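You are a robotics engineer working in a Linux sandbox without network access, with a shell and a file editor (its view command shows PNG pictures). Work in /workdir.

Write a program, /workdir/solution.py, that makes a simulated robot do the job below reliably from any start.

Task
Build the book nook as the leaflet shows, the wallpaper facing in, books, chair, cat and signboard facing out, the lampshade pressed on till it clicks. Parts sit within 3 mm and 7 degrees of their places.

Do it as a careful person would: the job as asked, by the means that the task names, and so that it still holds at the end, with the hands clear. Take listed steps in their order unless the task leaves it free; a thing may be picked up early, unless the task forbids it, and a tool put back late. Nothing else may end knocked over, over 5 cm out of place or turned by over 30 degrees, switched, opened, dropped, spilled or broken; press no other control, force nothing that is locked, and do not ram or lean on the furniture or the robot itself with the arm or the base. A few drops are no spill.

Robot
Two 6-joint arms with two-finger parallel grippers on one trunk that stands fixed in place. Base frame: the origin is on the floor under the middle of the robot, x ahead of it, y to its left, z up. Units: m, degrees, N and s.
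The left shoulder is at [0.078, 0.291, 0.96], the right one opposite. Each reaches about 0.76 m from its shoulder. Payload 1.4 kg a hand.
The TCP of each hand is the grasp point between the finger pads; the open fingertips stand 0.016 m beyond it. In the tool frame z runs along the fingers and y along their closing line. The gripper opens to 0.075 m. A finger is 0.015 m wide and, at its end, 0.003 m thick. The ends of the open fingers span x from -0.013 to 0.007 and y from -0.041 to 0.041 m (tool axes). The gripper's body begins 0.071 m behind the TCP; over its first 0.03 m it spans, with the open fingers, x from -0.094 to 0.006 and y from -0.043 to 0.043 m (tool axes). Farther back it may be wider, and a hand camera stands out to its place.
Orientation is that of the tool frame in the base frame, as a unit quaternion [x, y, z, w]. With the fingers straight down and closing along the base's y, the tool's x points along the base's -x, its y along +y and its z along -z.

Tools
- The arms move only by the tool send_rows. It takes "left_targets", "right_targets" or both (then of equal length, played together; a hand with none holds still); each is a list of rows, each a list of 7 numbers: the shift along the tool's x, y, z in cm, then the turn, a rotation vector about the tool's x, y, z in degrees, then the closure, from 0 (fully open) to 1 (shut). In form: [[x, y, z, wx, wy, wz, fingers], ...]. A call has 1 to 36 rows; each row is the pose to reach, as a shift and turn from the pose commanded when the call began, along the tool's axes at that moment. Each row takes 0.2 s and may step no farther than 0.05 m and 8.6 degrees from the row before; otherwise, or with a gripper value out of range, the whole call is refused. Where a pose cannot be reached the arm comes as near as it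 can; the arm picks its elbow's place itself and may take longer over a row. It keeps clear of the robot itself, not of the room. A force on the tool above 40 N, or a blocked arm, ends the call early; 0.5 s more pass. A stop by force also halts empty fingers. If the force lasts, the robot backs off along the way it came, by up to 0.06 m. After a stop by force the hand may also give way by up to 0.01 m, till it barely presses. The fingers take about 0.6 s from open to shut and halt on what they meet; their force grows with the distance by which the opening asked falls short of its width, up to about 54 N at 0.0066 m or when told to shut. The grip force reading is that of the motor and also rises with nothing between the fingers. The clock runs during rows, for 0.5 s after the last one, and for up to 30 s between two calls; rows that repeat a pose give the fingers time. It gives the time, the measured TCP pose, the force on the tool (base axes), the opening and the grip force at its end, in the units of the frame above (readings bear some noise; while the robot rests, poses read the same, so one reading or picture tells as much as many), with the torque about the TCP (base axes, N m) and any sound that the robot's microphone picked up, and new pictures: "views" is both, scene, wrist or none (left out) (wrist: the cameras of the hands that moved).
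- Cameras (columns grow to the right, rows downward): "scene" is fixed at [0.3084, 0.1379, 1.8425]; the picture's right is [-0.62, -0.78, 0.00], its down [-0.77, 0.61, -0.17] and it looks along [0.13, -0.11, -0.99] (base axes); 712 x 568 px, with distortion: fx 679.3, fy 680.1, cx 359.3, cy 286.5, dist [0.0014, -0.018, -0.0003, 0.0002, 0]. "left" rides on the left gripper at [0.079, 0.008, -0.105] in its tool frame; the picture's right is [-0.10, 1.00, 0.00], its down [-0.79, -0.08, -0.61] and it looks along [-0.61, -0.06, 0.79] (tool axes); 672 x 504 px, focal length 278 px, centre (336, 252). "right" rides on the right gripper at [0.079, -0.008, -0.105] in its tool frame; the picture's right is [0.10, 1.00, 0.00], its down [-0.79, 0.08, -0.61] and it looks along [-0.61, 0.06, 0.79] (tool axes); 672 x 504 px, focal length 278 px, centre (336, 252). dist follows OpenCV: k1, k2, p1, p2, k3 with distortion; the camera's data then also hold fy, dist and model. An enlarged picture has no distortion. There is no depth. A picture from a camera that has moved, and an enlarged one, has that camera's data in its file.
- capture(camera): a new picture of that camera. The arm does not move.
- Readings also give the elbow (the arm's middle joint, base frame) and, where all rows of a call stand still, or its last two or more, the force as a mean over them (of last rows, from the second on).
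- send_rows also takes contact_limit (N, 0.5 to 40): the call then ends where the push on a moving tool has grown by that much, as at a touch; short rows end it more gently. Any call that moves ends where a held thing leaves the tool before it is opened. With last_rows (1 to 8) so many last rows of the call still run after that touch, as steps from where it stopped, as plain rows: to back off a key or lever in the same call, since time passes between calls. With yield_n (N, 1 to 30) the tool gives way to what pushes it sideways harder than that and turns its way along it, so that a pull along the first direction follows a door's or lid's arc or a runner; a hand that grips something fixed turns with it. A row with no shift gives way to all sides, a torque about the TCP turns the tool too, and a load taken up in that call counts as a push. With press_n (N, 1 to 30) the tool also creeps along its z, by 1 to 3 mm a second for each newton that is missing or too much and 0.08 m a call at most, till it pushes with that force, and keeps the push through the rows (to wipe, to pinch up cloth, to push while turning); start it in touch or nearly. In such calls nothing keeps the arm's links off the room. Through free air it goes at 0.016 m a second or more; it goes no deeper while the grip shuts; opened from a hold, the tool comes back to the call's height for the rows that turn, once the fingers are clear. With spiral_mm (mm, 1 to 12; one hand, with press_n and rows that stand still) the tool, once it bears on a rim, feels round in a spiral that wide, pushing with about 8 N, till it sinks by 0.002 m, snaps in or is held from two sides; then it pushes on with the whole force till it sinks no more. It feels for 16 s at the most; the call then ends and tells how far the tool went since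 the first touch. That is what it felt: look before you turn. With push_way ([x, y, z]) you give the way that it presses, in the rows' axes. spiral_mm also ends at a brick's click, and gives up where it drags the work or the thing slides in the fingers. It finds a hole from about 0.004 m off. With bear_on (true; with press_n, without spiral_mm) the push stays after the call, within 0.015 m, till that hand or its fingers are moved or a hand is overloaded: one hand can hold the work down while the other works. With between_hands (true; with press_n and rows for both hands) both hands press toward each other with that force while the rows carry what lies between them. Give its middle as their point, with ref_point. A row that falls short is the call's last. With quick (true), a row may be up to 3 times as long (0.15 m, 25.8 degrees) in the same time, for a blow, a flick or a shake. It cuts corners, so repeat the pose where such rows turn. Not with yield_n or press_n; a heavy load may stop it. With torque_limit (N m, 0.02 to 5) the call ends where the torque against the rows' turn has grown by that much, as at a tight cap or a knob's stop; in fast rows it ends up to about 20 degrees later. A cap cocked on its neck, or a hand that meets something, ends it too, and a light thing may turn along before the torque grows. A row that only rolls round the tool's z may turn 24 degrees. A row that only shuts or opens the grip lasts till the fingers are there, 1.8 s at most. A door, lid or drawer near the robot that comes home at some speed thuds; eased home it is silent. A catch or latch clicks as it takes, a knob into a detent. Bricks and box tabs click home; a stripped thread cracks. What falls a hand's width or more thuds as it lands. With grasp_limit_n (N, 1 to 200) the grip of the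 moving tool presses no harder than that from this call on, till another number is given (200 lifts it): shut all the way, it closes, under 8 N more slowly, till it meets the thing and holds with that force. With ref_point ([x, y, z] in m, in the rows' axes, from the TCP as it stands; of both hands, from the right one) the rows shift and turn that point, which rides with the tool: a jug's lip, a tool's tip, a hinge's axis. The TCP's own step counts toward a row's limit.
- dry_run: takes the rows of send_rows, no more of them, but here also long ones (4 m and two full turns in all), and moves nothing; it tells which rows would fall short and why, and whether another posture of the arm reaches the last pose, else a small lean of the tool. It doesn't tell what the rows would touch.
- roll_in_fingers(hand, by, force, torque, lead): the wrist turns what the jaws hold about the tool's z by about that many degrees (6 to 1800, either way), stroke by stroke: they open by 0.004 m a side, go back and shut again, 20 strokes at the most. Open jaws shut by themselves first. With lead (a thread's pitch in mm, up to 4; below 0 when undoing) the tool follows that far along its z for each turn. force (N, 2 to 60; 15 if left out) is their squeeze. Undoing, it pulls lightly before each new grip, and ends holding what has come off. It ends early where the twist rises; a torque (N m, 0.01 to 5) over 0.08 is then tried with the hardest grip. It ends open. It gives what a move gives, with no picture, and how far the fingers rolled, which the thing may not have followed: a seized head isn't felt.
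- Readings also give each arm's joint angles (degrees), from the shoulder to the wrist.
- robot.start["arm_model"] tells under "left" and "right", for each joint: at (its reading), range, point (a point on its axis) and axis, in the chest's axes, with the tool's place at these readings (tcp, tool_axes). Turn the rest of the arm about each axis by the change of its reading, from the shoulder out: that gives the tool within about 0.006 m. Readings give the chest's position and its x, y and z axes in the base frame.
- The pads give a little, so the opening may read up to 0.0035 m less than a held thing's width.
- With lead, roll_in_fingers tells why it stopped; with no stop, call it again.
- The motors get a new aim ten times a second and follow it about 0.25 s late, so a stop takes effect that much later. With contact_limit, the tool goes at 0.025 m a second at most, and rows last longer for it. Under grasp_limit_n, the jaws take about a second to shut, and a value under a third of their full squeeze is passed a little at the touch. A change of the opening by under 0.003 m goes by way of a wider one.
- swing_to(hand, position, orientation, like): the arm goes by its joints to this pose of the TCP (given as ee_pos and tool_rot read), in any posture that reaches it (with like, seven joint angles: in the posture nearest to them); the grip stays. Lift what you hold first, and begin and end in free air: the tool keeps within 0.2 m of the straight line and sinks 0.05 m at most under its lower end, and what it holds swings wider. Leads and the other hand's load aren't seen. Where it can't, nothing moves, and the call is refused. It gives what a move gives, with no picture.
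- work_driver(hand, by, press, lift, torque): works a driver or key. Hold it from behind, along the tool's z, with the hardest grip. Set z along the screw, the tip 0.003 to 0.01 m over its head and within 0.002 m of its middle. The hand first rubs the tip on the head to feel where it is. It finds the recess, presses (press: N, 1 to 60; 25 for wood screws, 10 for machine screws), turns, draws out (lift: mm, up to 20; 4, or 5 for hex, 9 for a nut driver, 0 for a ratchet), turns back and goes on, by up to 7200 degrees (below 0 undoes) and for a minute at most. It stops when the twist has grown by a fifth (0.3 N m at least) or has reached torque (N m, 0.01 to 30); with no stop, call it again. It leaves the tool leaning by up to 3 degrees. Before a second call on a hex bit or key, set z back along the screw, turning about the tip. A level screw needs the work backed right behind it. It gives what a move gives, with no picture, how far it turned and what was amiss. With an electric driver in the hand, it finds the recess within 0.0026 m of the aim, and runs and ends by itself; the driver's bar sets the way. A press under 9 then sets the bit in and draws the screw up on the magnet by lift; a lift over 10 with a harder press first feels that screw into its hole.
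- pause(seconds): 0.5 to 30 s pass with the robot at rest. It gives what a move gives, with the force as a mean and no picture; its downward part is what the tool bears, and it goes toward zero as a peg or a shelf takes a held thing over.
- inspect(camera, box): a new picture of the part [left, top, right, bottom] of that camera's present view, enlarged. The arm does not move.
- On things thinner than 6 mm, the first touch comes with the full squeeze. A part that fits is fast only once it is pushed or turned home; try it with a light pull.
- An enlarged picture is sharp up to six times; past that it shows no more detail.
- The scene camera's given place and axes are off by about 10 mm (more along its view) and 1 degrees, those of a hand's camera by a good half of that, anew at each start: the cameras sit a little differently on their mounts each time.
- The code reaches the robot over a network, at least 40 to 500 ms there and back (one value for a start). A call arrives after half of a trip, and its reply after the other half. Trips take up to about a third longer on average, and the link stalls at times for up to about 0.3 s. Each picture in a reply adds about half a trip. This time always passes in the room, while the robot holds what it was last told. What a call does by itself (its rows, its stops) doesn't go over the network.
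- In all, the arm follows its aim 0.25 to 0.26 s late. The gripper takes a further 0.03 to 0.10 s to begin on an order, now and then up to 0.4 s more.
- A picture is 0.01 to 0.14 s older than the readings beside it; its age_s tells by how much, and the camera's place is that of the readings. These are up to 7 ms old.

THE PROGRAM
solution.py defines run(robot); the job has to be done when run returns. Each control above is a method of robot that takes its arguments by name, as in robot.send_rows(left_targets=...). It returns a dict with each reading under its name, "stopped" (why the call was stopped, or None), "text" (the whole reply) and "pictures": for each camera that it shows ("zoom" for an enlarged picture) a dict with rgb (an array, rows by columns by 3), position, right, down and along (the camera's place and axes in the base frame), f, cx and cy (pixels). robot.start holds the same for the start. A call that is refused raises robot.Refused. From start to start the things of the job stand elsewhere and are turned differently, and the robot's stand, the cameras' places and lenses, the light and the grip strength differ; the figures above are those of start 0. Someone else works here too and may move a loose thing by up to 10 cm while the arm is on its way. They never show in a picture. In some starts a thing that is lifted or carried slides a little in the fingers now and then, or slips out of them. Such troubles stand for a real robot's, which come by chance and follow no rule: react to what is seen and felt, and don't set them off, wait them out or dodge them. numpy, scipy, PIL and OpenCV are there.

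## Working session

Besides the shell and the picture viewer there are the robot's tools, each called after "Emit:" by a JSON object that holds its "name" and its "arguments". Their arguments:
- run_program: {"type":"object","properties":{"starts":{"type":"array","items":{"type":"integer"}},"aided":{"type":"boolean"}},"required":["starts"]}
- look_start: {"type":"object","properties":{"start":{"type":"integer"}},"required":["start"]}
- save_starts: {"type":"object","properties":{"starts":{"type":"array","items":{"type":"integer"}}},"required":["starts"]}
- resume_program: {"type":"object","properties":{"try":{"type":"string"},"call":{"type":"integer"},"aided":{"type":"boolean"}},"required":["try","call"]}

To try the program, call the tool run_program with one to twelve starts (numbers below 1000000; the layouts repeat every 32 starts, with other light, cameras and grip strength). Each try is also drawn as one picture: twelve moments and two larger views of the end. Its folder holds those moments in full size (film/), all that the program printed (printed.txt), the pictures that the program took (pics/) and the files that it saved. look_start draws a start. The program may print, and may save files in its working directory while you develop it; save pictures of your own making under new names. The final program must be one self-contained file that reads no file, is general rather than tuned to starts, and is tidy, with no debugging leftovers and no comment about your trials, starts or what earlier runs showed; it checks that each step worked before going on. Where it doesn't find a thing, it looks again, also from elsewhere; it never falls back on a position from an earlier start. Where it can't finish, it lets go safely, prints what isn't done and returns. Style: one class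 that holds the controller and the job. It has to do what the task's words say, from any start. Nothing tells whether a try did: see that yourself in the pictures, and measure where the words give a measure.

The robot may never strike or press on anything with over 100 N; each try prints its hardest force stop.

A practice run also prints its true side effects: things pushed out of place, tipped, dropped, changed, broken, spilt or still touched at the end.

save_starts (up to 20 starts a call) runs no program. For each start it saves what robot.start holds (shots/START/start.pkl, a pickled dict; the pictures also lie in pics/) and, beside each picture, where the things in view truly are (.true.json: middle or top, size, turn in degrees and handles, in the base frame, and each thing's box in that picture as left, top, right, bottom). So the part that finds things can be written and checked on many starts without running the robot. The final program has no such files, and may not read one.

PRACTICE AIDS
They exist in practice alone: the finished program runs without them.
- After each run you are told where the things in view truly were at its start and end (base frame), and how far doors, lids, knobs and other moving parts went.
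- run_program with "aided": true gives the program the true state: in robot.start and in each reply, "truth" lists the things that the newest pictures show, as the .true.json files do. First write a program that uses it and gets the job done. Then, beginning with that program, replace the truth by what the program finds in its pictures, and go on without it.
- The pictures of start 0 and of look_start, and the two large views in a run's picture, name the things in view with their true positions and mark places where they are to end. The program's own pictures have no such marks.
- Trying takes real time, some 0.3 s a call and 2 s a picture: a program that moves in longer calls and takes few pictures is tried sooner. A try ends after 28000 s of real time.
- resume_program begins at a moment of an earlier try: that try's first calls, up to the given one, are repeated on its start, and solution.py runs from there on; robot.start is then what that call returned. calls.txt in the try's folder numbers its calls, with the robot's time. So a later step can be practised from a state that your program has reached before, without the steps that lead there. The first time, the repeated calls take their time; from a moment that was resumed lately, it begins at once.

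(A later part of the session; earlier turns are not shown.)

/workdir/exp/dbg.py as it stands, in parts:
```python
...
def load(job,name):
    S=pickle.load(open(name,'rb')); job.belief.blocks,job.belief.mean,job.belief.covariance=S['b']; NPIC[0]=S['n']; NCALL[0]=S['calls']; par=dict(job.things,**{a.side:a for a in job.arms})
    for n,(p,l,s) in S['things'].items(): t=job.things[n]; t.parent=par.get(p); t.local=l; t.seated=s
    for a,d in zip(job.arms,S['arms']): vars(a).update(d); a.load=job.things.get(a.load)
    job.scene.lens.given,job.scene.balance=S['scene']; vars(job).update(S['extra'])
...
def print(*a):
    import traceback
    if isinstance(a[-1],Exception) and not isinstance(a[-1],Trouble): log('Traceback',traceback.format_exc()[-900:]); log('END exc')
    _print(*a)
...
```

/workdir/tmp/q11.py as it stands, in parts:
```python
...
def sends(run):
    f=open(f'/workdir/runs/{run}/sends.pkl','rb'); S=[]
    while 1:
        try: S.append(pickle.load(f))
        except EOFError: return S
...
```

```bash
cd /workdir && python3 tmp/p.py 036 15/184 15/187 15/188 15/189; cat tmp/p.py; cat src/kit.py
```

```text
# montage of overlay pictures: python3 tmp/p.py RUN 33/168 36/48 ...
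import sys,cv2,numpy as np
run=sys.argv[1]; ims=[]
for a in sys.argv[2:]:
    s,n=a.split('/'); im=cv2.resize(cv2.imread(f'/workdir/runs/{run}_start{s}/p{int(n):03d}.jpg'),(560,420),interpolation=cv2.INTER_AREA); cv2.putText(im,a,(4,16),0,.55,(0,255,255),2); ims.append(im)
c=3 if len(ims)>4 or len(ims)==3 else 2
while len(ims)%c: ims.append(0*ims[0])
cv2.imwrite('/workdir/tmp/a.png',np.vstack([np.hstack(ims[i:i+c]) for i in range(0,len(ims),c)]))


# ---------------------------------------------------------------- the kit, in mm; the front of a part is its -y

TABLE_Z = 0.74
PLY, SLOT, TAB, PEG, BOARD, SHELF, WALL = 4.9, 5.4, 9.0, 4.5, 15.0, 30.0, 120.0
MAT, OAK, BIRCH, CHAR, CUT = (125, 150, 120), (210, 155, 87), (215, 175, 118), (38, 30, 22), (85, 65, 50)
BRASS, WALNUT, OCHRE, BLACK = (115, 95, 25), (82, 60, 43), (160, 115, 42), (30, 30, 30)
FLOOR_PEGS = [(-56, 43), (-20, 43), (56, 42), (10, 14), (30, 14), (-28, -8), (20, -28)]


def peg(x, y, z, paint=(190, 150, 100)):
    return lathe([(2.5, z), (2.5, z + 2.4), (1.9, z + 3.8), (0.8, z + PEG)], paint, (x, y), 12)


def coat(ground, axis, side, *areas, rest=None):
    """Paint with convex areas of other colours on the faces that look to this side of an axis."""
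    def paint(points, normals):
        colour = np.tile(np.array(ground, float), (len(points), 1))
        flat = np.delete(points, axis, axis=1)
        for line, shade in areas:
            way, to = np.diff(line, axis=0), flat[:, None] - line[:-1]
            colour[(way[:, 0] * to[..., 1] >= way[:, 1] * to[..., 0]).all(1)] = shade
        away = normals[:, axis] * side < 0.5
        colour[away] = ground if rest is None else rest(normals[away])
        return colour
    return paint


def plywood(ground=(150, 115, 70), *areas):
    return coat(ground, 1, -1, *areas, rest=lambda n: np.where(n[:, 1:2] > 0.5, (150, 115, 70), CUT))


def plate(outline, paint):
    return Solid([(x, y, z) for x, z in outline for y in (-PLY / 2, PLY / 2)], paint)


def mirrored(outline):
    return [(side * x, z) for x, z in outline for side in (-1, 1)]


def tab(x, width, z=0.0, length=-TAB):
    end = z + length
    half = [(width / 2, z), (width / 2, end - math.copysign(1.3, length)), (width / 2 - 1.3, end)]
    return plate(np.array(mirrored(half)) + (x, 0), plywood())


def rounded(width, low, high, radius):
    corners = ((1, high - radius), (-1, high - radius), (-1, low + radius), (1, low + radius))
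    line = [(side * (width / 2 - radius) + radius * math.cos(a), z + radius * math.sin(a))
            for k, (side, z) in enumerate(corners) for a in (k + np.arange(5) / 4) * math.pi / 2]
    return np.array(line + line[:1])


def cushion(xs, ys, zs, radius=3.1):
    a = np.radians([0, 30, 60, 90])
    ways = np.array([(math.cos(u) * math.cos(v), math.sin(u) * math.cos(v), math.sin(v)) for u in a for v in a])
    return Solid(np.concatenate([(x, y, z) + radius * (ways - 1) * (i, j, k) for x, i in zip(xs, (-1, 1))
                                 for y, j in zip(ys, (-1, 1)) for z, k in zip(zs, (-1, 1))]), OCHRE)


def tube(path, radius, paint):
    """A bent rod through these (x, z) points."""
    t, points = np.radians(range(0, 360, 30)), np.insert(np.array(path, float), 1, 0, axis=1)
    rings = [radius * (np.outer(np.cos(t), np.cross(unit(way), (0, 1, 0))) + np.outer(np.sin(t), (0, 1, 0)))
             for way in np.diff(points, axis=0)]
    return [Solid(np.r_[a + ring, b + ring], paint) for a, b, ring in zip(points, points[1:], rings)]


def board(length, width, colour, areas=(), pegs=()):
    """A floor plate or rack: a dark cut edge over a paler base."""
    xs, ys = (-length / 2, length / 2), (-width / 2, width / 2)
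    top = box(xs, ys, (-10, 0), coat(colour, 2, 1, *areas, rest=lambda n: CHAR))
    solids = [top, box(xs, ys, (-BOARD, -10), UNKNOWN, False)] + [peg(x, y, 0) for x, y in pegs]
    return Shape(solids, *([marks([line for line, _ in areas], 2, 0, 1)] if areas else []))


def floor_shape():
    red = (187, 76, 61)
    rug = [(ellipse(7, -10, 46 - inset, 36 - inset), colour) for inset, colour in
           ((0, red), (4.1, (245, 220, 160)), (5.8, red), (9.5, (85, 105, 105)), (12.4, red))]
    slots = [(x, 60, 20.9, SLOT) for x in (-40, 40)] + [(x, y, SLOT, 20.9) for x in (-75, 75) for y in (-35, 35)]
    slots += [(-50, -46, 16.9, SLOT), (20, -60, 12.9, SLOT), (56, -60, 12.9, SLOT)]
    return board(170, 140, OAK, rug + [(rectangle(*slot), CHAR) for slot in slots], FLOOR_PEGS)


def shelf_shape(colour, pegs):
    books = rectangle(0, 17.05, 51, 19.9)
    case = box((-28, 28), (-9.95, 9.95), (0, SHELF), coat(colour, 1, -1, (books, UNKNOWN)))
    return Shape([case] + [peg(x, 0, SHELF) for x in pegs], marks([books], 1, -9.95, -1))


def turned(colour, *profiles, top=None, sides=24):
    return Shape([lathe(profile, colour, sides=sides) for profile in profiles] + ([top] if top else []))


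def chair_shape():
    return Shape([box((-18.1, 18.1), (-15, 15), (0, 5.5), (60, 42, 30)), cushion((-17, 17), (8.5, 16.1), (5.5, 42)),
                  cushion((-12.1, 12.1), (-16, 9.2), (5.5, 16)), cushion((-19.1, -12.1), (-15, 12.3), (5.5, 25.2)),
                  cushion((12.1, 19.1), (-15, 12.3), (5.5, 25.2))])


def plant_shape():
    return Shape([lathe([(6.75, 0), (8.4, 11.2), (7.5, 11.7)], (105, 60, 38)),
                  lathe([(6.1, 12), (8.3, 15.6), (8.3, 19.1), (7.2, 21.5), (3.5, 24.4)], (80, 120, 60), sides=16)])


def teapot_shape():
    china = (185, 186, 175)
    belly = lathe([(6.65, 0), (8.27, 5), (8.12, 9.3), (7.48, 10.8), (4.8, 13.5), (0.1, 17)], china)
    return Shape([belly] + tube([(-7, 4.6), (-11.2, 5), (-11.2, 11.2), (-6, 11.75)], 0.8, china)
                 + tube([(7, 6.6), (10.4, 7.9), (12.05, 12.2)], 1.2, china))


def wall_shape(width, tabs, paper, frame, inner, top_tabs=(-45, 45)):
    areas = [(rectangle(0, 17, width + 2, 36), (65, 45, 25)), frame, inner]
    solids = [plate(rectangle(0, 60, width, 120), plywood(paper, *areas))]
    solids += [tab(x, 20) for x in (-tabs, tabs)] + [tab(x, 14, 120, 8) for x in top_tabs]
    return Shape(solids, marks([[(-width / 2, 35), (width / 2, 35)], frame[0], inner[0]], 1, -PLY / 2, -1))


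def sign_shape():
    ink, lines = (38, 32, 42), [rounded(96 - 2 * inset, inset, 26 - inset, 4.2 - inset / 2) for inset in (1.45, 2.5)]
    face = plate(rounded(96, 0, 26, 4.2), plywood(ink, (lines[0], (130, 110, 70)), (lines[1], ink)))
    return Shape([face, tab(0, 30)], marks(lines, 1, -PLY / 2, -1))


def railing_shape():
    paint = plywood((125, 102, 65))
    bars = [(0, 2.6, 56, 5.2), (0, 23.6, 56, 5)] + [(x, 13.15, 5, 15.9) for x in (-13, 0, 13)]
    bars += [(x, 13.15, 4.5, 15.9) for x in (-25.75, 25.75)]
    return Shape([plate(rectangle(*bar), paint) for bar in bars] + [tab(x, 12) for x in (-18, 18)])


def cat_shape():
    belly = np.maximum(ellipse(0, 8, 5.1, 9), (-9, 0))
    paint = plywood((150, 92, 35), (belly, (150, 138, 112)))
    body = mirrored([(11.9, 0), (13.5, 8.2), (12.9, 13.9), (10.5, 20), (6.2, 24.5)])
    head = mirrored([(6.2, 24.5), (8.3, 27), (8.9, 29.8), (8.2, 35.9), (3.2, 37.3)])
    ears = [[(8.2 * side, 35.9), (8 * side, 41.9), (3.2 * side, 37.3)] for side in (-1, 1)]
    return Shape([plate(outline, paint) for outline in [body, head] + ears] + [tab(0, 16)],
                 marks([belly[np.r_[-10:0, 1:43]]], 1, -PLY / 2, -1))


def beam_shape():
    slots = [rectangle(x, 0, 5.5, 15.2) for x in (-75, 75)] + [rectangle(0, 0, 31, 5.5)]
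    paint = coat((125, 90, 70), 2, 1, *[(slot, UNKNOWN) for slot in slots], rest=lambda n: (60, 42, 32))
    return Shape([box((-85, 85), (-12, 12), (0, 8.8), paint)], marks(slots, 2, 8.8, 1))


def leaflet_shape():
    card = [(x, y + back, z) for x in (-210, 210) for y, z in ((0, 0), (148.5, 257.2)) for back in (0, 2)]
    prop = [(x, y, z) for x in (-208, 208) for y, z in ((5, 0), (175, 0), (150, 250))]
    steps = [box((-210, 210), (y, 175), (0, min(1.75 * y + 35, 258)), UNKNOWN) for y in range(0, 150, 15)]
    return Shape([Solid(card, (215, 215, 195)), Solid(prop, UNKNOWN, False)], bulk=steps)


PAD, TIP = np.array([-1.5, 0, 11]) * MM, np.array([3.5, 0, 15.5]) * MM
FINGER_END = np.array([[6.5, 0, 16], [-6, 0, 16]]) * MM
LEANS = (-22.5, -15, -7.5, 0, 7.5, 15, 22.5, 30, 37.5, 43, 47, 50, 53)
DETOUR = 7.0
ALONG, ACROSS, AROUND = (0, 180), (90, 270), range(0, 360, 15)
LIFT = (np.eye(4), shift(z=28 * MM))


def slanted(side, across, height, slant, swing=0.0):
    """A plate off its seat toward one side and leaning that way, with the ends of its tabs at this place."""
    return (shift(0, side * across * MM, (height - TAB) * MM) @ turn(2, swing * RAD) @ turn(0, -side * slant * RAD)
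            @ shift(z=TAB * MM))


def grips(point, width, headings=AROUND, skews=(0,), pad=PAD, extra=0.0, lowest=1.5):
    """Ways to take a part at a point where it is this wide. A skewed hand turns the part as it shuts."""
    return [SimpleNamespace(point=np.array(point) * MM, width=width * MM, heading=heading, skew=skew, pad=pad,
                            cost=extra, lowest=min(lowest, point[2]) * MM) for heading in headings for skew in skews]


def peg_grips():
    pairs = [(np.array(a), np.array(b)) for a, b in itertools.combinations(FLOOR_PEGS, 2) if 30 < math.dist(a, b) < 55]
    return [grip for a, b in pairs for grip in grips((*(a + b) / 2, 0), math.dist(a, b) + 5,
            math.atan2(*(b - a)[::-1]) / RAD + np.array(ACROSS), pad=TIP, extra=np.linalg.norm(a + b) / 80)]


class Kind:
    """A thing of the kit: its shape, the hand's poses to hold it, and its seat (x, y, z, turn) on the floor plate.

    Symmetry is how many of its turns look the same, 0 for a round part. Depth is how far it sinks into its seat.
    Holds of one family leave the part in the hand in the same way.
    """

    def __init__(self, name, shape, ways=(), seat=(0, 0, 0, 0), on=(), symmetry=1, depth=PEG):
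        self.name, self.shape, self.on, self.symmetry, self.depth = name, shape, on, symmetry, depth * MM
        self.seat = upright(*np.array(seat[:3]) * MM, seat[3] * RAD)
        self.turns = np.array([turn(2, a * RAD) for a in range(0, 360, 360 // symmetry if symmetry else 15)])
        self.cloud, self.outward = shape_cloud(shape), 1 if name.endswith("wall") else -1
        self.way_in = LIFT + ((slanted(self.outward, 4, 9, 8.5),) if depth == TAB else ())
        self.grips, holds, families, spans, costs = [], [], [], [], []
        for grip, lean in itertools.product(ways, LEANS):
            hold = tool_pose(grip.point, (grip.heading + grip.skew) * RAD, lean * RAD) @ shift(*-grip.pad)
            hold[2, 3] += max(0, grip.lowest - apply(hold, FINGER_END)[:, 2].min())
            self.grips.append(grip)
            holds.append(hold)
            costs.append(grip.cost + ((lean - 12) / 25) ** 2)
            families.append((*grip.point, grip.width, lean, grip.heading % (360 / symmetry) if symmetry else 0))
            x, y, z = apply(inv(hold), self.cloud).T
            between = (x < 10 * MM) & (x > 0.9 * np.minimum(z, 0) - 24 * MM)
            spans.append(round(2 * np.abs(y[between]).max(), 3) if grip.skew else grip.width)
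        self.holds, self.spans, self.costs = np.array(holds), np.array(spans), np.array(costs)
        self.skews = np.array([abs(grip.skew) / 8 for grip in self.grips])
        self.square = self.skews == 0
        self.coarse = self.square & np.array([grip.heading % 30 != 15 for grip in self.grips], bool)
        self.families = np.unique(np.array(families), axis=0, return_inverse=True)[1].ravel() if ways else None

    def by_family(self, costs):
        """The least of the holds' costs in each family, along the last axis."""
        order = np.argsort(self.families, kind="stable")
        return np.minimum.reduceat(costs[..., order], np.flatnonzero(np.diff(self.families[order], prepend=-1)), -1)


def kit():
    """The leaflet, the two racks, the floor plate and then the parts in the leaflet's order."""
    skews = (0, -13, 13, -26, 26)
    shelf = grips((0, 0, 21), 20, ALONG, skews) + grips((0, 0, 21), 56, ACROSS, skews, extra=0.3)
    chair = grips((0, 0, 17), 38.2, ACROSS, skews) + grips((0, 0, 12), 32, ALONG, skews, extra=1)
    wall = [grip for x in (0, -25, 25) for grip in grips((x, 0, 107), PLY, ALONG, extra=abs(x) / 50)]
    lamp = turned(BRASS, [(9.8, 0), (9.8, 5.3), (4.45, 8.6)], [(4.45, 8.6), (4.45, 29.6)],
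                  [(4.45, 29.6), (5.85, 34.2), (5.85, 47.6), (4.45, 52.3)], [(4.45, 52.3), (4.45, 62)],
                  top=peg(0, 0, 62, BRASS))
    shade = turned((205, 185, 135), [(12.9, 0), (13.7, 0.7), (13.3, 4.6), (9.2, 19.1)], sides=32)
    stool = turned((52, 98, 90), [(9.1, 0), (10.5, 12), (8, 15)])
    leg = turned(WALNUT, [(9.8, 0), (9.9, 5.5), (4.15, 9)], [(4.15, 9), (4.15, 11.4)],
                 [(4.15, 11.4), (6.5, 13.7), (6.5, 24)], top=peg(0, 0, 24))
    disc = turned((195, 155, 100), [(16.2, 0), (17, 8.6)], top=peg(0, 0, 8.6), sides=32)
    window = wall_shape(144, 40, (125, 115, 85), (rectangle(33, 77, 46, 62), (40, 30, 22)),
                        (rectangle(33, 77, 40.4, 56.4), (80, 100, 115)), ())
    picture = wall_shape(125, 35, (35, 70, 45), (rectangle(-6.5, 78.8, 40, 42.5), (130, 85, 30)),
                         (rectangle(-6.5, 78.8, 34.6, 37.1), (130, 120, 95)))
    clock = wall_shape(125, 35, (115, 48, 36), (ellipse(0, 82, 16, 16), (45, 35, 25)),
                       (ellipse(0, 82, 13.6, 13.6), (170, 170, 145)))
    beam, side_walls = (beam_shape(), grips((0, 0, 7), 24, ALONG, lowest=3.2)), ("picture wall", "clock wall")
    teapot = grips((0, 0, 9), 16.9, [heading for heading in AROUND if not 50 < heading % 180 < 130])
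    teapot += grips((0, 0, 9), 16.9, (30, 210), (30, 45)) + grips((0, 0, 9), 16.9, (150, 330), (-30, -45))
    return [
        Kind("leaflet", leaflet_shape()),
        Kind("wall rack", board(160, 120, BIRCH)),
        Kind("small rack", board(260, 50, BIRCH)),
        Kind("floor", floor_shape(), peg_grips()),
        Kind("red shelf", shelf_shape((130, 52, 45), (-18, 18)), shelf, (-38, 43, 0, 0)),
        Kind("green shelf", shelf_shape((52, 92, 56), (-18, 18)), shelf, (-38, 43, SHELF, 0), ["red shelf"]),
        Kind("blue shelf", shelf_shape((48, 66, 102), (0,)), shelf, (-38, 43, 2 * SHELF, 0), ["green shelf"]),
        Kind("pot plant", plant_shape(), grips((0, 0, 13), 17), (-38, 43, 3 * SHELF, 0), ["blue shelf"], 0),
        Kind("lamp stand", lamp, grips((0, 0, 40), 11.9), (56, 42, 0, 0), symmetry=0),
        Kind("lampshade", shade, grips((0, 0, 6), 27), (56, 42, 62, 0), ["lamp stand"], 0),
        Kind("armchair", chair_shape(), chair, (20, 14, 0, 0)),
        Kind("footstool", stool, grips((0, 0, 11), 21), (20, -28, 0, 0), symmetry=0),
        Kind("table leg", leg, grips((0, 0, 19), 13), (-28, -8, 0, 0), symmetry=0),
        Kind("table disc", disc, grips((0, 0, 7), 34), (-28, -8, 24, 0), ["table leg"], 0),
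        Kind("teapot", teapot_shape(), teapot, (-28, -8, 32.6, 0), ["table disc"]),
        Kind("railing", railing_shape(), grips((0, 0, 18), PLY, ALONG), (38, -60, 0, 0), depth=TAB),
        Kind("cat", cat_shape(), grips((0, 0, 24), PLY, ALONG), (-50, -46, 0, 0), depth=TAB),
        Kind("window wall", window, wall, (0, 60, 0, 0), depth=TAB),
        Kind("picture wall", picture, wall, (-75, 0, 0, 90), depth=TAB),
        Kind("clock wall", clock, wall + grips((0, 0, 107), PLY, ALONG, skews[1:], extra=2 * DETOUR), (75, 0, 0, -90), depth=TAB),
        Kind("back beam", *beam, (0, 45, 120, 0), side_walls, 2, 8),
        Kind("front beam", *beam, (0, -45, 120, 0), side_walls, 2, 8),
        Kind("signboard", sign_shape(), grips((0, 0, 16), PLY, ALONG), (0, -45, 128.8, 0), ["front beam"], depth=TAB),
    ]


RACKED = {"clock wall": ("wall rack", 0, -42), "picture wall": ("wall rack", 0, 0), "window wall": ("wall rack", 0, 42),
          "signboard": ("small rack", -70, 0), "railing": ("small rack", 35.5, 0), "cat": ("small rack", 107.5, 0)}
BACKDROP = Body(Shape([box((-200, 1400), (-1000, 1200), (600, 660), MAT, False)]), np.eye(4))
ROBOT_STAND = Body(Shape([box((-100, 175), (-430, 430), (700, 850), UNKNOWN, False)]
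                         + [lathe([(102, 850), (102, 1250)], UNKNOWN, (60, y), 12, False) for y in (-300, 300)]), np.eye(4))
```

View /workdir/tmp/a.png

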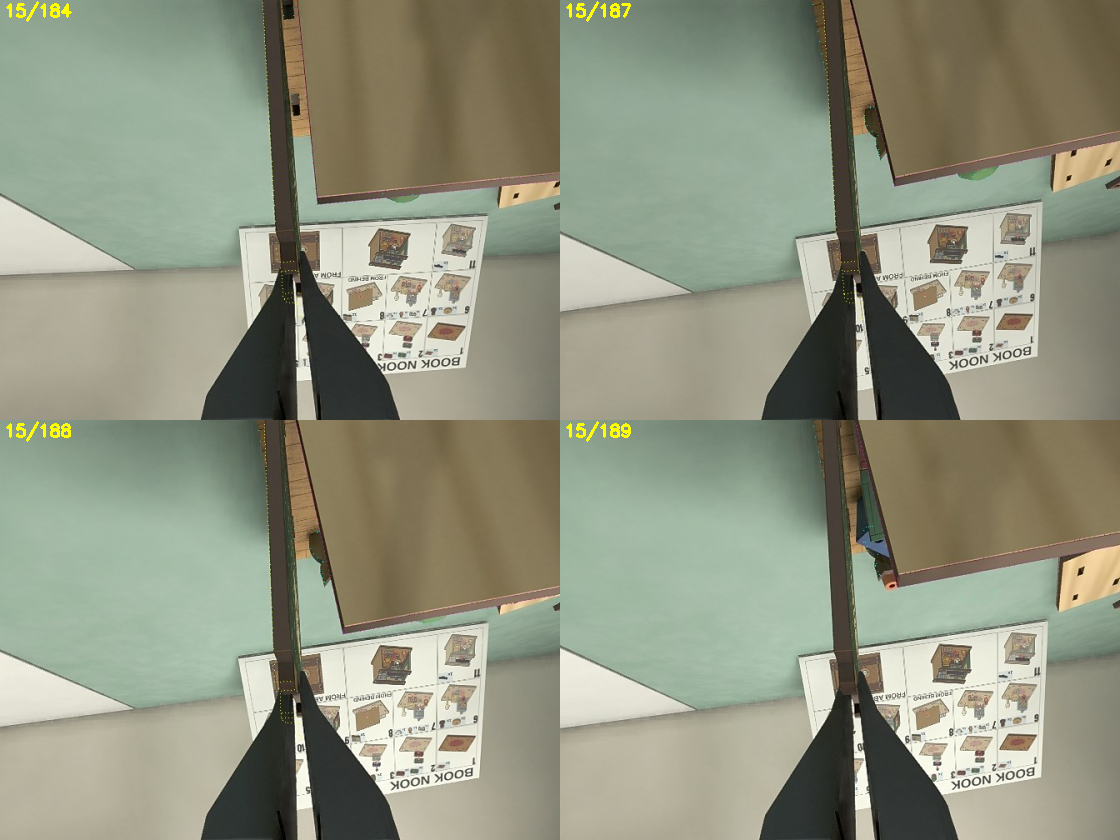

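```bash
cd /workdir && cat > tmp/s15.py <<'E'
import pickle,sys,numpy as np
np.set_printoptions(precision=1,suppress=True,linewidth=200)
run,s,a,b=sys.argv[1],sys.argv[2],int(sys.argv[3]),int(sys.argv[4])
f=open(f'/workdir/runs/{run}_start{s}/sends.pkl','rb')
while True:
    try: d=pickle.load(f)
    except EOFError: break
    if a<=d['call']<=b: print(d['call'],d['side'][0],d['by'],len(d['aims']),'q',np.degrees(d['q']),'aim-q',np.degrees(d['aims'][-1]-d['q']),'F',d['F'],round(d['gap']*1e3,1))
E
python3 tmp/s15.py 036 15 450 482; ls runs/036_start15 | grep -v '^p[0-9]' | head -60; sed -n 600,611p runs/036_start15/log.txt | cut -c1-200
```

```text
450 l follow 29 q [ -7.2  29.4  86.8  38.6 -25.7 -41.6] aim-q [ 0.1  0.7  0.5 -0.7  0.2  0.2] F [3.8, -1.0, 2.3] 22.7
452 l go 7 q [ -7.   32.5  92.5  30.2 -25.9 -41.1] aim-q [ 0.1  0.5  0.6 -0.8 -0.3 -0. ] F [-4.0, 0.6, 1.1] 22.7
454 l go 4 q [ -7.4  32.4  92.6  29.6 -25.6 -41.5] aim-q [-0.3 -0.5  0.1 -0.2  0.3 -0.4] F [4.2, 1.1, -0.1] 22.7
455 l take 1 q [ -7.4  32.4  92.7  29.5 -25.7 -41.5] aim-q [-0.2 -0.5 -0.  -0.1  0.4 -0.4] F [3.5, -0.4, 0.8] 4.2
456 l go 6 q [ -7.3  30.9  90.   34.2 -25.7 -41.4] aim-q [-0.  -1.  -1.2  0.5  0.1 -0. ] F [-0.4, 0.6, -3.6] 4.2
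458 l follow 32 q [-52.9  40.5  72.8  49.8 -33.2 -58.5] aim-q [-0.1  0.2  1.  -1.  -0.4 -0. ] F [0.3, -0.5, 1.8] 3.8
460 l go 5 q [-53.3  48.9  57.5  61.3 -34.5 -58.4] aim-q [-0.1  1.7 -0.8  1.  -0.7  0.2] F [-4.0, 7.4, -0.6] 3.8
462 l go 4 q [-52.7  52.9  49.4  68.3 -34.5 -58.2] aim-q [ 0.2  0.9 -1.2  1.  -0.7  0.3] F [-0.5, -1.3, -0.1] 3.8
463 l go 5 q [-53.2  49.4  56.7  62.5 -35.3 -58.2] aim-q [-0.  -0.2  1.1 -0.9  0.1 -0.1] F [3.5, -7.2, 3.7] 3.8
465 l go 4 q [-52.8  53.3  48.9  68.6 -34.4 -58.2] aim-q [ 0.3  0.4 -0.8  0.7  0.4  0.6] F [-6.8, 12.4, -2.3] 3.8
466 l go 5 q [-52.8  49.2  57.   62.3 -34.5 -57.7] aim-q [ 0.1  0.1  0.9 -0.9 -0.4  0.1] F [5.2, -10.2, 3.6] 3.8
468 l press 14 q [-53.   47.5  60.5  59.4 -34.8 -57.4] aim-q [ 0.2  1.1  1.  -1.1  0.8 -0.1] F [2.2, -5.0, 5.4] 3.8
469 l press 4 q [-53.5  50.4  55.3  63.6 -35.6 -59.9] aim-q [-0.2  2.1 -0.  -1.8  1.4 -1.2] F [-4.5, 9.2, 3.3] 3.8
470 l press 4 q [-53.   47.8  61.8  57.2 -34.6 -56.9] aim-q [-0.   1.1  0.7 -1.7  2.6  1.3] F [1.6, -6.0, 4.9] 3.8
471 l press 2 q [-53.3  48.3  60.8  58.  -34.6 -57.1] aim-q [-0.3  1.3 -0.5 -2.6  2.4  0.5] F [-5.0, 8.3, 0.7] 3.8
472 l press 4 q [-53.3  51.1  55.7  62.3 -35.4 -58.9] aim-q [-0.1  1.8  0.2 -0.5  1.5 -2.2] F [2.5, -4.5, 5.8] 3.7
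473 l press 4 q [-53.5  51.5  54.9  63.  -35.3 -59.4] aim-q [-0.4  0.8  0.  -3.7  2.6 -2.6] F [-1.8, 6.3, 1.8] 3.7
474 l press 4 q [-53.1  48.   61.6  57.3 -34.8 -57.1] aim-q [ 0.1  0.9  0.8 -1.8  2.8  1.6] F [-2.6, 2.1, 3.2] 3.8
475 l press 5 q [-53.3  48.3  60.8  57.6 -34.4 -57.2] aim-q [-0.4  1.2 -0.9 -4.8  3.3 -0.3] F [2.2, -3.2, 4.2] 3.8
476 l relax 2 q [-53.1  48.3  60.9  57.9 -34.9 -57.3] aim-q [-0.2  0.3 -0.  -0.1  0.9  0. ] F [-0.1, 1.0, 1.7] 3.8
478 l go 5 q [-53.1  48.4  56.8  62.  -34.5 -57.3] aim-q [ 0.  -1.2  0.2 -0.2 -0.4  0. ] F [2.4, -3.4, -1.2] 3.8
479 l go 6 q [-53.   48.5  58.4  60.6 -34.2 -56.9] aim-q [ 0.4  1.1  1.3 -1.1  0.9  0.3] F [2.1, -5.8, 6.7] 3.8
481 l go 5 q [-52.8  49.   54.3  64.8 -33.7 -57. ] aim-q [-0.1 -1.3 -1.   0.7 -0.5 -0. ] F [-3.1, 4.2, -4.1] 3.8
calls.txt
end.pkl
film
film.png
fits.pkl
last.pkl
log.txt
pics
printed.txt
s0052.pkl
s0055.pkl
s0057.pkl
s0059.pkl
s0061.pkl
s0063.pkl
s0079.pkl
s0093.pkl
s0120.pkl
s0140.pkl
s0163.pkl
s0187.pkl
s0204.pkl
s0221.pkl
s0238.pkl
s0253.pkl
s0273.pkl
s0299.pkl
s0327.pkl
s0344.pkl
s0364.pkl
s0386.pkl
s0406.pkl
s0423.pkl
s0449.pkl
s0485.pkl
s0495.pkl
s0523.pkl
s0624.pkl
s0632.pkl
s0640.pkl
s0648.pkl
s0656.pkl
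sends.pkl
solution.py
> take left picture wall lean 37.5 head 180 skew 0 [ 542.7  286.8  755.  -140.4] t851 c449 cpu64
      fit p181 l picture wall 0.97 n110 d [-0.4 -1.6 -0.7 -0.2  0.   0.2] sd [2.  2.3 1.7 0.3 0.3 0.3] 0.0s
      fit p181 l clock wall 0.89 n279 d [-0.   -0.04  0.05 -0.05 -0.05  0.01] sd [0.7 0.3 0.4 0.1 0.1 0.1] 0.0s
      fit p181 l wall rack 0.93 n384 d [-0.05 -0.05  0.   -0.06  0.02 -0.  ] sd [0.37 0.17 0.25 0.09 0.09 0.09] 0.0s
      fit p181 l picture wall 0.98 n111 d [ 0.01  0.01  0.   -0.02  0.01  0.03] sd [0.23 0.14 0.2  0.08 0.08 0.08] 0.0s
      fit p182 l picture wall 0.97 n111 d [ 0.9  0.5 -0.7  0.  -0.1  0. ] sd [0.9 1.  0.9 0.2 0.1 0.2] 0.0s
      fit p182 l clock wall 0.79 n296 d [-0.18  0.14  0.08  0.03 -0.01  0.1 ] sd [0.5 0.2 0.3 0.1 0.1 0.1] 0.0s
      fit p182 l clock wall 0.80 n291 d [0.27 0.26 0.15 0.02 0.   0.19] sd [0.7 0.5 0.3 2.5 0.2 0.5] 0.0s
      fit p182 l wall rack 0.87 n374 d [-0.24 -0.03  0.03 -0.03  0.07  0.01] sd [0.3  0.15 0.2  0.08 0.08 0.09] 0.0s
      fit p182 l picture wall 0.97 n112 d [ 0.03 -0.   -0.06 -0.   -0.01  0.02] sd [0.21 0.13 0.17 0.07 0.07 0.08] 0.0s
      fit p183 l picture wall 0.97 n127 d [ 0.6 -0.3  0.2 -0.2  0.  -0.1] sd [1.2 2.  0.5 0.9 0.5 0.9] 0.0s
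> mount picture wall gap 4.2 in hand [-65.    0.3 -95.1  58.1  -0.2 170.2] t867 c457 cpu65
```

```bash
cd /workdir && for s in 15 16 17 18; do echo == $s; grep -E "look p[0-9]+ (window|picture|clock) wall|> take .* (window|picture|clock) wall" runs/036_start$s/log.txt | head -22 | cut -c1-150; done; grep -E "^(left|right) offsets" runs/036_start15/log.txt
```

```text
== 15
  > take left clock wall lean 7.5 head 180 skew 0 [516.2 288.6 754.8 -96.9] t781 c406 cpu60
> take left window wall lean 22.5 head 180 skew 0 [ 569.1  254.6  754.8 -140.5] t809 c423 cpu62
    look p175 window wall before [ 2.5 20.6 24.5  0.5  3.7  0.3] after [ 2.3 21.9 24.1  0.3  3.6  0. ] 
    look p176 window wall before [ 3.8  0.8 11.2 -6.1  0.2  0.3] after [ 4.9  0.5 10.5 -6.1  0.1  0.3] 
    look p177 window wall before [ 3.  -0.  12.5 -6.5  0.4  0.2] after [ 2.7  0.4 12.4 -6.4  0.4  0.2] 
    look p178 window wall before [ 3.5  0.2 12.4 -6.5  0.5  0.3] after [ 3.7 -0.3 12.5 -6.5  0.5  0.2] 
    look p179 window wall before [-0.5  1.6 -0.1  0.3  0.1 -0.2] after [ 0.28  0.02  0.06  0.16  0.07 -0.01] 
> take left picture wall lean 37.5 head 180 skew 0 [ 542.7  286.8  755.  -140.4] t851 c449 cpu64
    look p184 picture wall before [ 1.3  5.3 23.7 -0.3  1.2 -0.1] after [ 3.7  6.6 21.9 -0.   1.1 -0.2] 
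    look p185 picture wall before [-0.2  7.4 23.  -4.9  0.2 -0.3] after [ 0.6  7.7 22.8 -4.8  0.2 -0.2] 
    look p186 picture wall before [-2.1  1.6 22.7 -6.   0.5 -0. ] after [-2.5  1.2 22.  -6.   0.6  0.2] 
    look p187 picture wall before [-0.9  1.5 22.8 -5.9  0.1 -0.2] after [-0.7  0.9 22.2 -5.9  0.   0.2] 
    look p188 picture wall before [-2.6  4.6 13.5 -5.1  1.  -0.4] after [-4.3  2.  13.5 -5.8  1.1  0.3] 
    look p192 picture wall before [ 3.3  3.5 23.5 -0.7  1.2 -0.1] after [ 4.7  4.7 21.5 -0.3  1.2 -0.1] 
    look p196 picture wall before [ 1.6  3.6 23.3 -0.1  1.2  0.1] after [ 3.8  4.7 21.6 -0.1  1.2 -0.1] 
    look p197 picture wall before [-1.   5.8 22.7 -5.1  0.3 -0.4] after [-0.9  5.7 22.2 -5.   0.2 -0.2] 
    look p198 picture wall before [-1.1  1.8 22.3 -5.9 -0.  -0.2] after [-1.9  1.  21.8 -6.1  0.1 -0.1] 
    look p199 picture wall before [-0.1  1.2 21.8 -6.   0.2 -0.3] after [-0.4  1.  21.8 -6.1  0.2 -0.1] 
    look p203 picture wall before [ 0.8  5.3 23.3  0.1  1.4  0. ] after [ 2.5  5.4 21.6 -0.1  1.3 -0.1] 
    look p204 picture wall before [-0.3  6.1 22.7 -5.1  0.  -0.4] after [-0.   6.4 22.4 -5.  -0.  -0.3] 
    look p205 picture wall before [-1.3  1.4 22.5 -5.9  0.   0. ] after [-1.3  1.1 22.  -6.   0.1 -0. ] 
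    look p206 picture wall before [-2.4  0.7 21.8 -6.3  0.3  0.1] after [-2.1  1.3 21.4 -6.3  0.3  0.2] 
== 16
> take left window wall lean 15 head 0 skew 0 [544.8 271.8 754.9 -89.3] t778 c411 cpu64
    look p168 window wall before [-0.2  6.2 25.3  0.1  2.5 -0.3] after [-1.5  4.9 25.6  0.   2.4 -0.3] 
    look p169 window wall before [-0.   0.6 14.5 -6.4 -0.3  0.1] after [-0.5  1.9 12.7 -6.1 -0.3  0.1] 
    look p170 window wall before [-1.2  0.3 13.3 -6.7 -0.4 -0.2] after [-1.  -0.8 14.1 -6.9 -0.5 -0.2] 
    look p171 window wall before [-0.7  4.3  7.9 -6.   0.3 -2.3] after [-0.3  3.1  8.2 -6.5  0.2 -2.6] 
    look p172 window wall before [-1.2  0.9 12.4 -4.9  0.6 -0.5] after [-0.8  1.2 12.5 -4.7  0.5 -0.4] 
    look p173 window wall before [-0.2  0.6 13.4 -4.9  0.4  0.1] after [-1.   1.2 13.1 -4.7  0.6  0.1] 
    look p174 window wall before [-0.2  1.  12.9 -6.5 -0.6 -0. ] after [-0.6  0.9 13.2 -6.5 -0.6 -0.1] 
    look p175 window wall before [ 0.1  0.8 -0.9  0.4 -0.1  0. ] after [ 0.2 -0.1 -0.6  0.3 -0.2  0.1] 
> take left picture wall lean 7.5 head 180 skew 0 [503.  271.5 754.9 -89.3] t849 c454 cpu69
    look p180 picture wall before [-1.3 12.5 24.3 -0.2 -3.7 -0.3] after [-0.8 12.  23.6 -0.2 -3.9 -0.5] 
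    look p181 picture wall before [-0.2  0.7 12.7 -5.4 -1.  -0.2] after [ 0.4  0.5 11.6 -5.4 -1.2 -0.4] 
    look p182 picture wall before [-0.1  2.5 -0.3  0.4  0.  -0.1] after [ 0.12  0.03 -0.39  0.28  0.05 -0.17] 
> take left clock wall lean 22.5 head 0 skew 0 [460.8 271.2 754.8 -89.3] t886 c475 cpu71
    look p187 clock wall before [-0.1 18.7 24.  -0.   3.2 -0.1] after [-0.5 18.6 23.7 -0.   3.3 -0.3] 
    look p188 clock wall before [-0.4 -0.3 12.3 -6.3  0.6  0. ] after [ 1.2 -0.3 13.2 -6.2  0.5 -0.1] 
    look p189 clock wall before [ 0.5  0.1  0.   0.1 -0.1  0. ] after [ 0.25  0.26  0.31  0.11 -0.14 -0.13] 
== 17
  > take left clock wall lean 15 head 180 skew 0 [ 552.6  249.2  754.9 -129.6] t679 c398 cpu57
> take left window wall lean 47 head 0 skew 0 [572.9 222.2 754.8 -85.2] t710 c422 cpu60
    look p171 window wall before [-3.4  4.4 22.8 -0.6 -1.8  0.5] after [-3.2  1.8 22.2 -0.8 -1.5  0.1] 
    look p172 window wall before [-2.7 -2.7 10.6 -5.8 -0.1  0.2] after [-3.2 -2.5 10.3 -5.8 -0.   0.4] 
    look p173 window wall before [-1.9 -3.6 11.9 -5.7 -0.1  0. ] after [-2.6 -2.8 11.5 -5.7 -0.1  0.1] 
    look p174 window wall before [-2.5 -4.7 12.  -5.6 -0.2 -0. ] after [-2.6 -4.6 12.  -5.6 -0.1  0.1] 
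    look p175 window wall before [-0.3  2.  -0.2  0.1 -0.   0.2] after [ 0.2 -0.  -0.7  0.   0.2  0.6] UNSEEN
> take left picture wall lean 15 head 0 skew 0 [530.8 218.  754.8 -85.3] t756 c450 cpu64
    look p180 picture wall before [-0.4  7.4 26.1  0.   3.2 -0.2] after [-0.2  6.9 25.8 -0.   3.1  0.2] 
    look p181 picture wall before [-0.2 -0.3 13.3 -5.5  0.9  0.1] after [-1.2 -0.4 12.9 -5.4  1.   0. ] 
    look p182 picture wall before [ 0.2  1.  -0.1  0.2 -0.   0.3] after [ 0.04  0.28  0.05  0.08 -0.07  0.21] 
  > take left clock wall lean 7.5 head 180 skew 0 [488.7 214.6 754.9 -85.3] t793 c472 cpu67
  > take left clock wall lean 7.5 head 180 skew 0 [ 511.1  265.8  755.1 -136.6] t819 c493 cpu69
  > take left clock wall lean 15 head 180 skew 0 [ 511.2  264.6  755.1 -136.8] t836 c510 cpu71
  > take left clock wall lean 22.5 head 180 skew 0 [ 510.9  264.9  755.1 -136.8] t846 c515 cpu71
  > take left clock wall lean 15 head 180 skew 0 [ 511.   265.7  755.  -136.7] t863 c526 cpu73
  > take left clock wall lean 15 head 180 skew 0 [ 512.4  266.   755.2 -136.8] t876 c538 cpu74
  > take left clock wall lean 15 head 180 skew 0 [ 512.4  266.   755.  -136.9] t887 c549 cpu75
  > take left clock wall lean 15 head 180 skew 0 [ 512.9  265.9  755.  -136.9] t900 c561 cpu76
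  > take left clock wall lean 15 head 180 skew 0 [ 511.6  265.   754.8 -137.2] t911 c572 cpu78
  > take left clock wall lean 15 head 180 skew 0 [ 510.1  264.3  754.7 -137.2] t922 c583 cpu79
> take left clock wall lean 47 head 180 skew 0 [ 511.5  264.6  754.9 -137.1] t934 c594 cpu80
== 18
  > take left clock wall lean 7.5 head 0 skew 0 [502.3 300.8 754.9 -90.8] t789 c444 cpu65
> take left window wall lean 30 head 0 skew 0 [577.8 317.  755.1 -62. ] t807 c458 cpu67
    look p182 window wall before [-2.5 16.9 22.5 -0.8  2.   0.2] after [-4.  15.8 21.3 -1.   2.2  0.2] 
    look p183 window wall before [-2.  -1.7 13.2 -6.3  0.6  0.2] after [-0.7 -1.3 14.2 -6.   0.5  0. ] 
    look p184 window wall before [-2.1  0.2 -0.4  0.4  0.2 -0.1] after [-1.4 -0.3 -0.3  0.2  0.3 -0.1] 
> take left picture wall lean 15 head 0 skew 0 [541.3 297.4 755.1 -62.2] t841 c479 cpu70
    look p189 picture wall before [-0.3  8.6 25.7 -0.3  4.3 -0.1] after [ 0.3  7.4 26.7 -0.4  4.1 -0.1] 
    look p190 picture wall before [-1.9  0.2 12.1 -5.5  0.8  0.2] after [-2.5  0.  11.5 -5.5  0.9  0.1] 
    look p191 picture wall before [-0.5  0.2 13.5 -5.4  1.   0.1] after [-0.5  0.6 13.5 -5.3  1.   0.2] 
    look p192 picture wall before [-0.   2.  -1.5  0.5  0.3  0.1] after [-0.2 -0.  -1.2  0.4  0.2 -0. ] 
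  > take left clock wall lean 15 head 0 skew 0 [504.  278.1 755.1 -61.9] t882 c504 cpu73
> take left clock wall lean 22.5 head 180 skew 0 [473.9 297.2 755.2 -89.7] t901 c519 cpu74
    look p202 clock wall before [ 1.6 21.2 25.4  0.5 -2.7 -0.5] after [ 3.  21.5 25.4  0.4 -2.7 -0.5] 
    look p203 clock wall before [ 2.5 -0.9 12.5 -6.5 -0.8 -0. ] after [ 2.6 -0.6 12.5 -6.5 -0.8 -0. ] 
    look p204 clock wall before [ 0.9 -1.4 11.8 -6.3 -0.7  0. ] after [ 2.8 -0.8 10.4 -6.5 -0.8 -0.2] 
    look p205 clock wall before [ 1.3 -0.9 11.6 -6.6 -0.9 -0. ] after [ 1.7 -0.7 11.2 -6.6 -0.9 -0. ] 
    look p206 clock wall before [ 0.8 -0.1 -1.4  0.1 -0.1  0. ] after [ 0.45  0.   -0.15  0.15  0.   -0.12] 
left offsets [-0.7 -0.9 -0.4 -1.6 -1.4  0.2] sag [1.8 1.  1.8] backlash [-0.01  0.04 -0.04] eye [ -2.1 -10.7   3.1   0.   -0.   -0.1] lag [ 0.03 -0.09 -0.15  0.07  0.02  0.03] fric [0.3 0.8 0.6 0.5 0.5 0.4]
right offsets [-1.4  0.2  0.  -0.3 -1.9  1.5] sag [0.1 0.  2. ] backlash [-0.08  0.03 -0.01] eye [ -1.2   0.7 -12.7  -0.3   0.1   0.5] lag [ 0.01 -0.11 -0.12  0.05 -0.01  0.  ] fric [0.3 0.8 0.6 0.5 0.5 0.4]
```

```bash
cd /workdir && cat > tmp/s15b.py <<'E'
import pickle,sys,numpy as np
np.set_printoptions(precision=2,suppress=True,linewidth=200)
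f=open(f'/workdir/runs/036_start15/sends.pkl','rb')
while True:
    try: d=pickle.load(f)
    except EOFError: break
    if 458<=d['call']<=466:
        print(d['call'],d['by'],'lag',np.degrees(d['lag']),'fr',np.degrees(d['fr']))
        print(np.degrees(np.r_[[d['q0']],d['aims'][-6:],[d['q']]]))
E
python3 tmp/s15b.py
```

```text
458 follow lag [ 0.01 -0.09 -0.17 -0.04  0.03  0.01] fr [0.3  0.73 0.65 0.46 0.43 0.29]
[[ -7.32  30.88  90.03  34.19 -25.69 -41.43]
 [-52.97  38.57  66.26  57.25 -33.54 -58.58]
 [-52.97  39.49  67.95  55.48 -33.54 -58.58]
 [-52.97  39.9   69.54  53.76 -33.54 -58.58]
 [-52.97  40.09  71.03  52.07 -33.54 -58.58]
 [-52.97  40.34  72.44  50.41 -33.54 -58.58]
 [-52.97  40.64  73.76  48.79 -33.54 -58.58]
 [-52.87  40.46  72.79  49.76 -33.15 -58.54]]
460 go lag [ 0.01 -0.11 -0.15 -0.06  0.03  0.01] fr [0.3  0.71 0.67 0.47 0.43 0.29]
[[-52.87  40.46  72.79  49.76 -33.15 -58.54]
 [-53.17  41.06  71.96  50.18 -33.54 -58.3 ]
 [-53.19  42.61  69.52  52.21 -33.84 -58.26]
 [-53.24  45.54  64.86  56.02 -34.36 -58.22]
 [-53.3   48.7   59.77  60.03 -34.87 -58.2 ]
 [-53.34  50.57  56.7   62.38 -35.16 -58.21]
 [-53.29  48.87  57.53  61.34 -34.48 -58.41]]
462 go lag [ 0.01 -0.07 -0.15 -0.03  0.02  0.01] fr [0.3  0.75 0.67 0.5  0.44 0.29]
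[[-53.29  48.87  57.53  61.34 -34.48 -58.41]
 [-52.98  49.55  56.7   61.81 -34.89 -58.11]
 [-52.81  50.61  54.55  63.77 -34.97 -58.01]
 [-52.52  52.53  50.68  67.2  -35.11 -57.9 ]
 [-52.45  53.77  48.2   69.31 -35.19 -57.85]
 [-52.67  52.91  49.37  68.27 -34.49 -58.15]]
463 go lag [ 0.01 -0.06 -0.17 -0.01  0.02  0.01] fr [0.3  0.76 0.69 0.52 0.44 0.29]
[[-52.67  52.91  49.37  68.27 -34.49 -58.15]
 [-52.97  52.09  49.89  67.74 -34.9  -58.25]
 [-53.01  51.52  51.43  66.57 -34.95 -58.25]
 [-53.09  50.58  54.06  64.54 -35.04 -58.26]
 [-53.18  49.73  56.52  62.59 -35.14 -58.27]
 [-53.23  49.29  57.82  61.54 -35.19 -58.28]
 [-53.21  49.44  56.73  62.48 -35.26 -58.18]]
465 go lag [ 0.02 -0.03 -0.14 -0.03  0.04  0.01] fr [0.28 0.73 0.71 0.54 0.42 0.29]
[[-53.21  49.44  56.73  62.48 -35.26 -58.18]
 [-52.91  50.14  55.88  62.99 -34.8  -57.89]
 [-52.81  51.04  53.91  64.65 -34.49 -57.78]
 [-52.63  52.69  50.37  67.54 -34.18 -57.65]
 [-52.53  53.75  48.12  69.33 -34.   -57.57]
 [-52.84  53.32  48.89  68.64 -34.39 -58.19]]
466 go lag [ 0.02 -0.04 -0.14 -0.02  0.04  0.01] fr [0.28 0.72 0.71 0.55 0.41 0.29]
[[-52.84  53.32  48.89  68.64 -34.39 -58.19]
 [-52.76  52.55  49.45  68.07 -34.75 -57.89]
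 [-52.75  51.9   51.08  66.83 -34.77 -57.81]
 [-52.75  50.81  53.85  64.67 -34.81 -57.72]
 [-52.74  49.82  56.45  62.59 -34.85 -57.63]
 [-52.73  49.3   57.82  61.47 -34.87 -57.59]
 [-52.84  49.16  56.95  62.34 -34.48 -57.7 ]]
```

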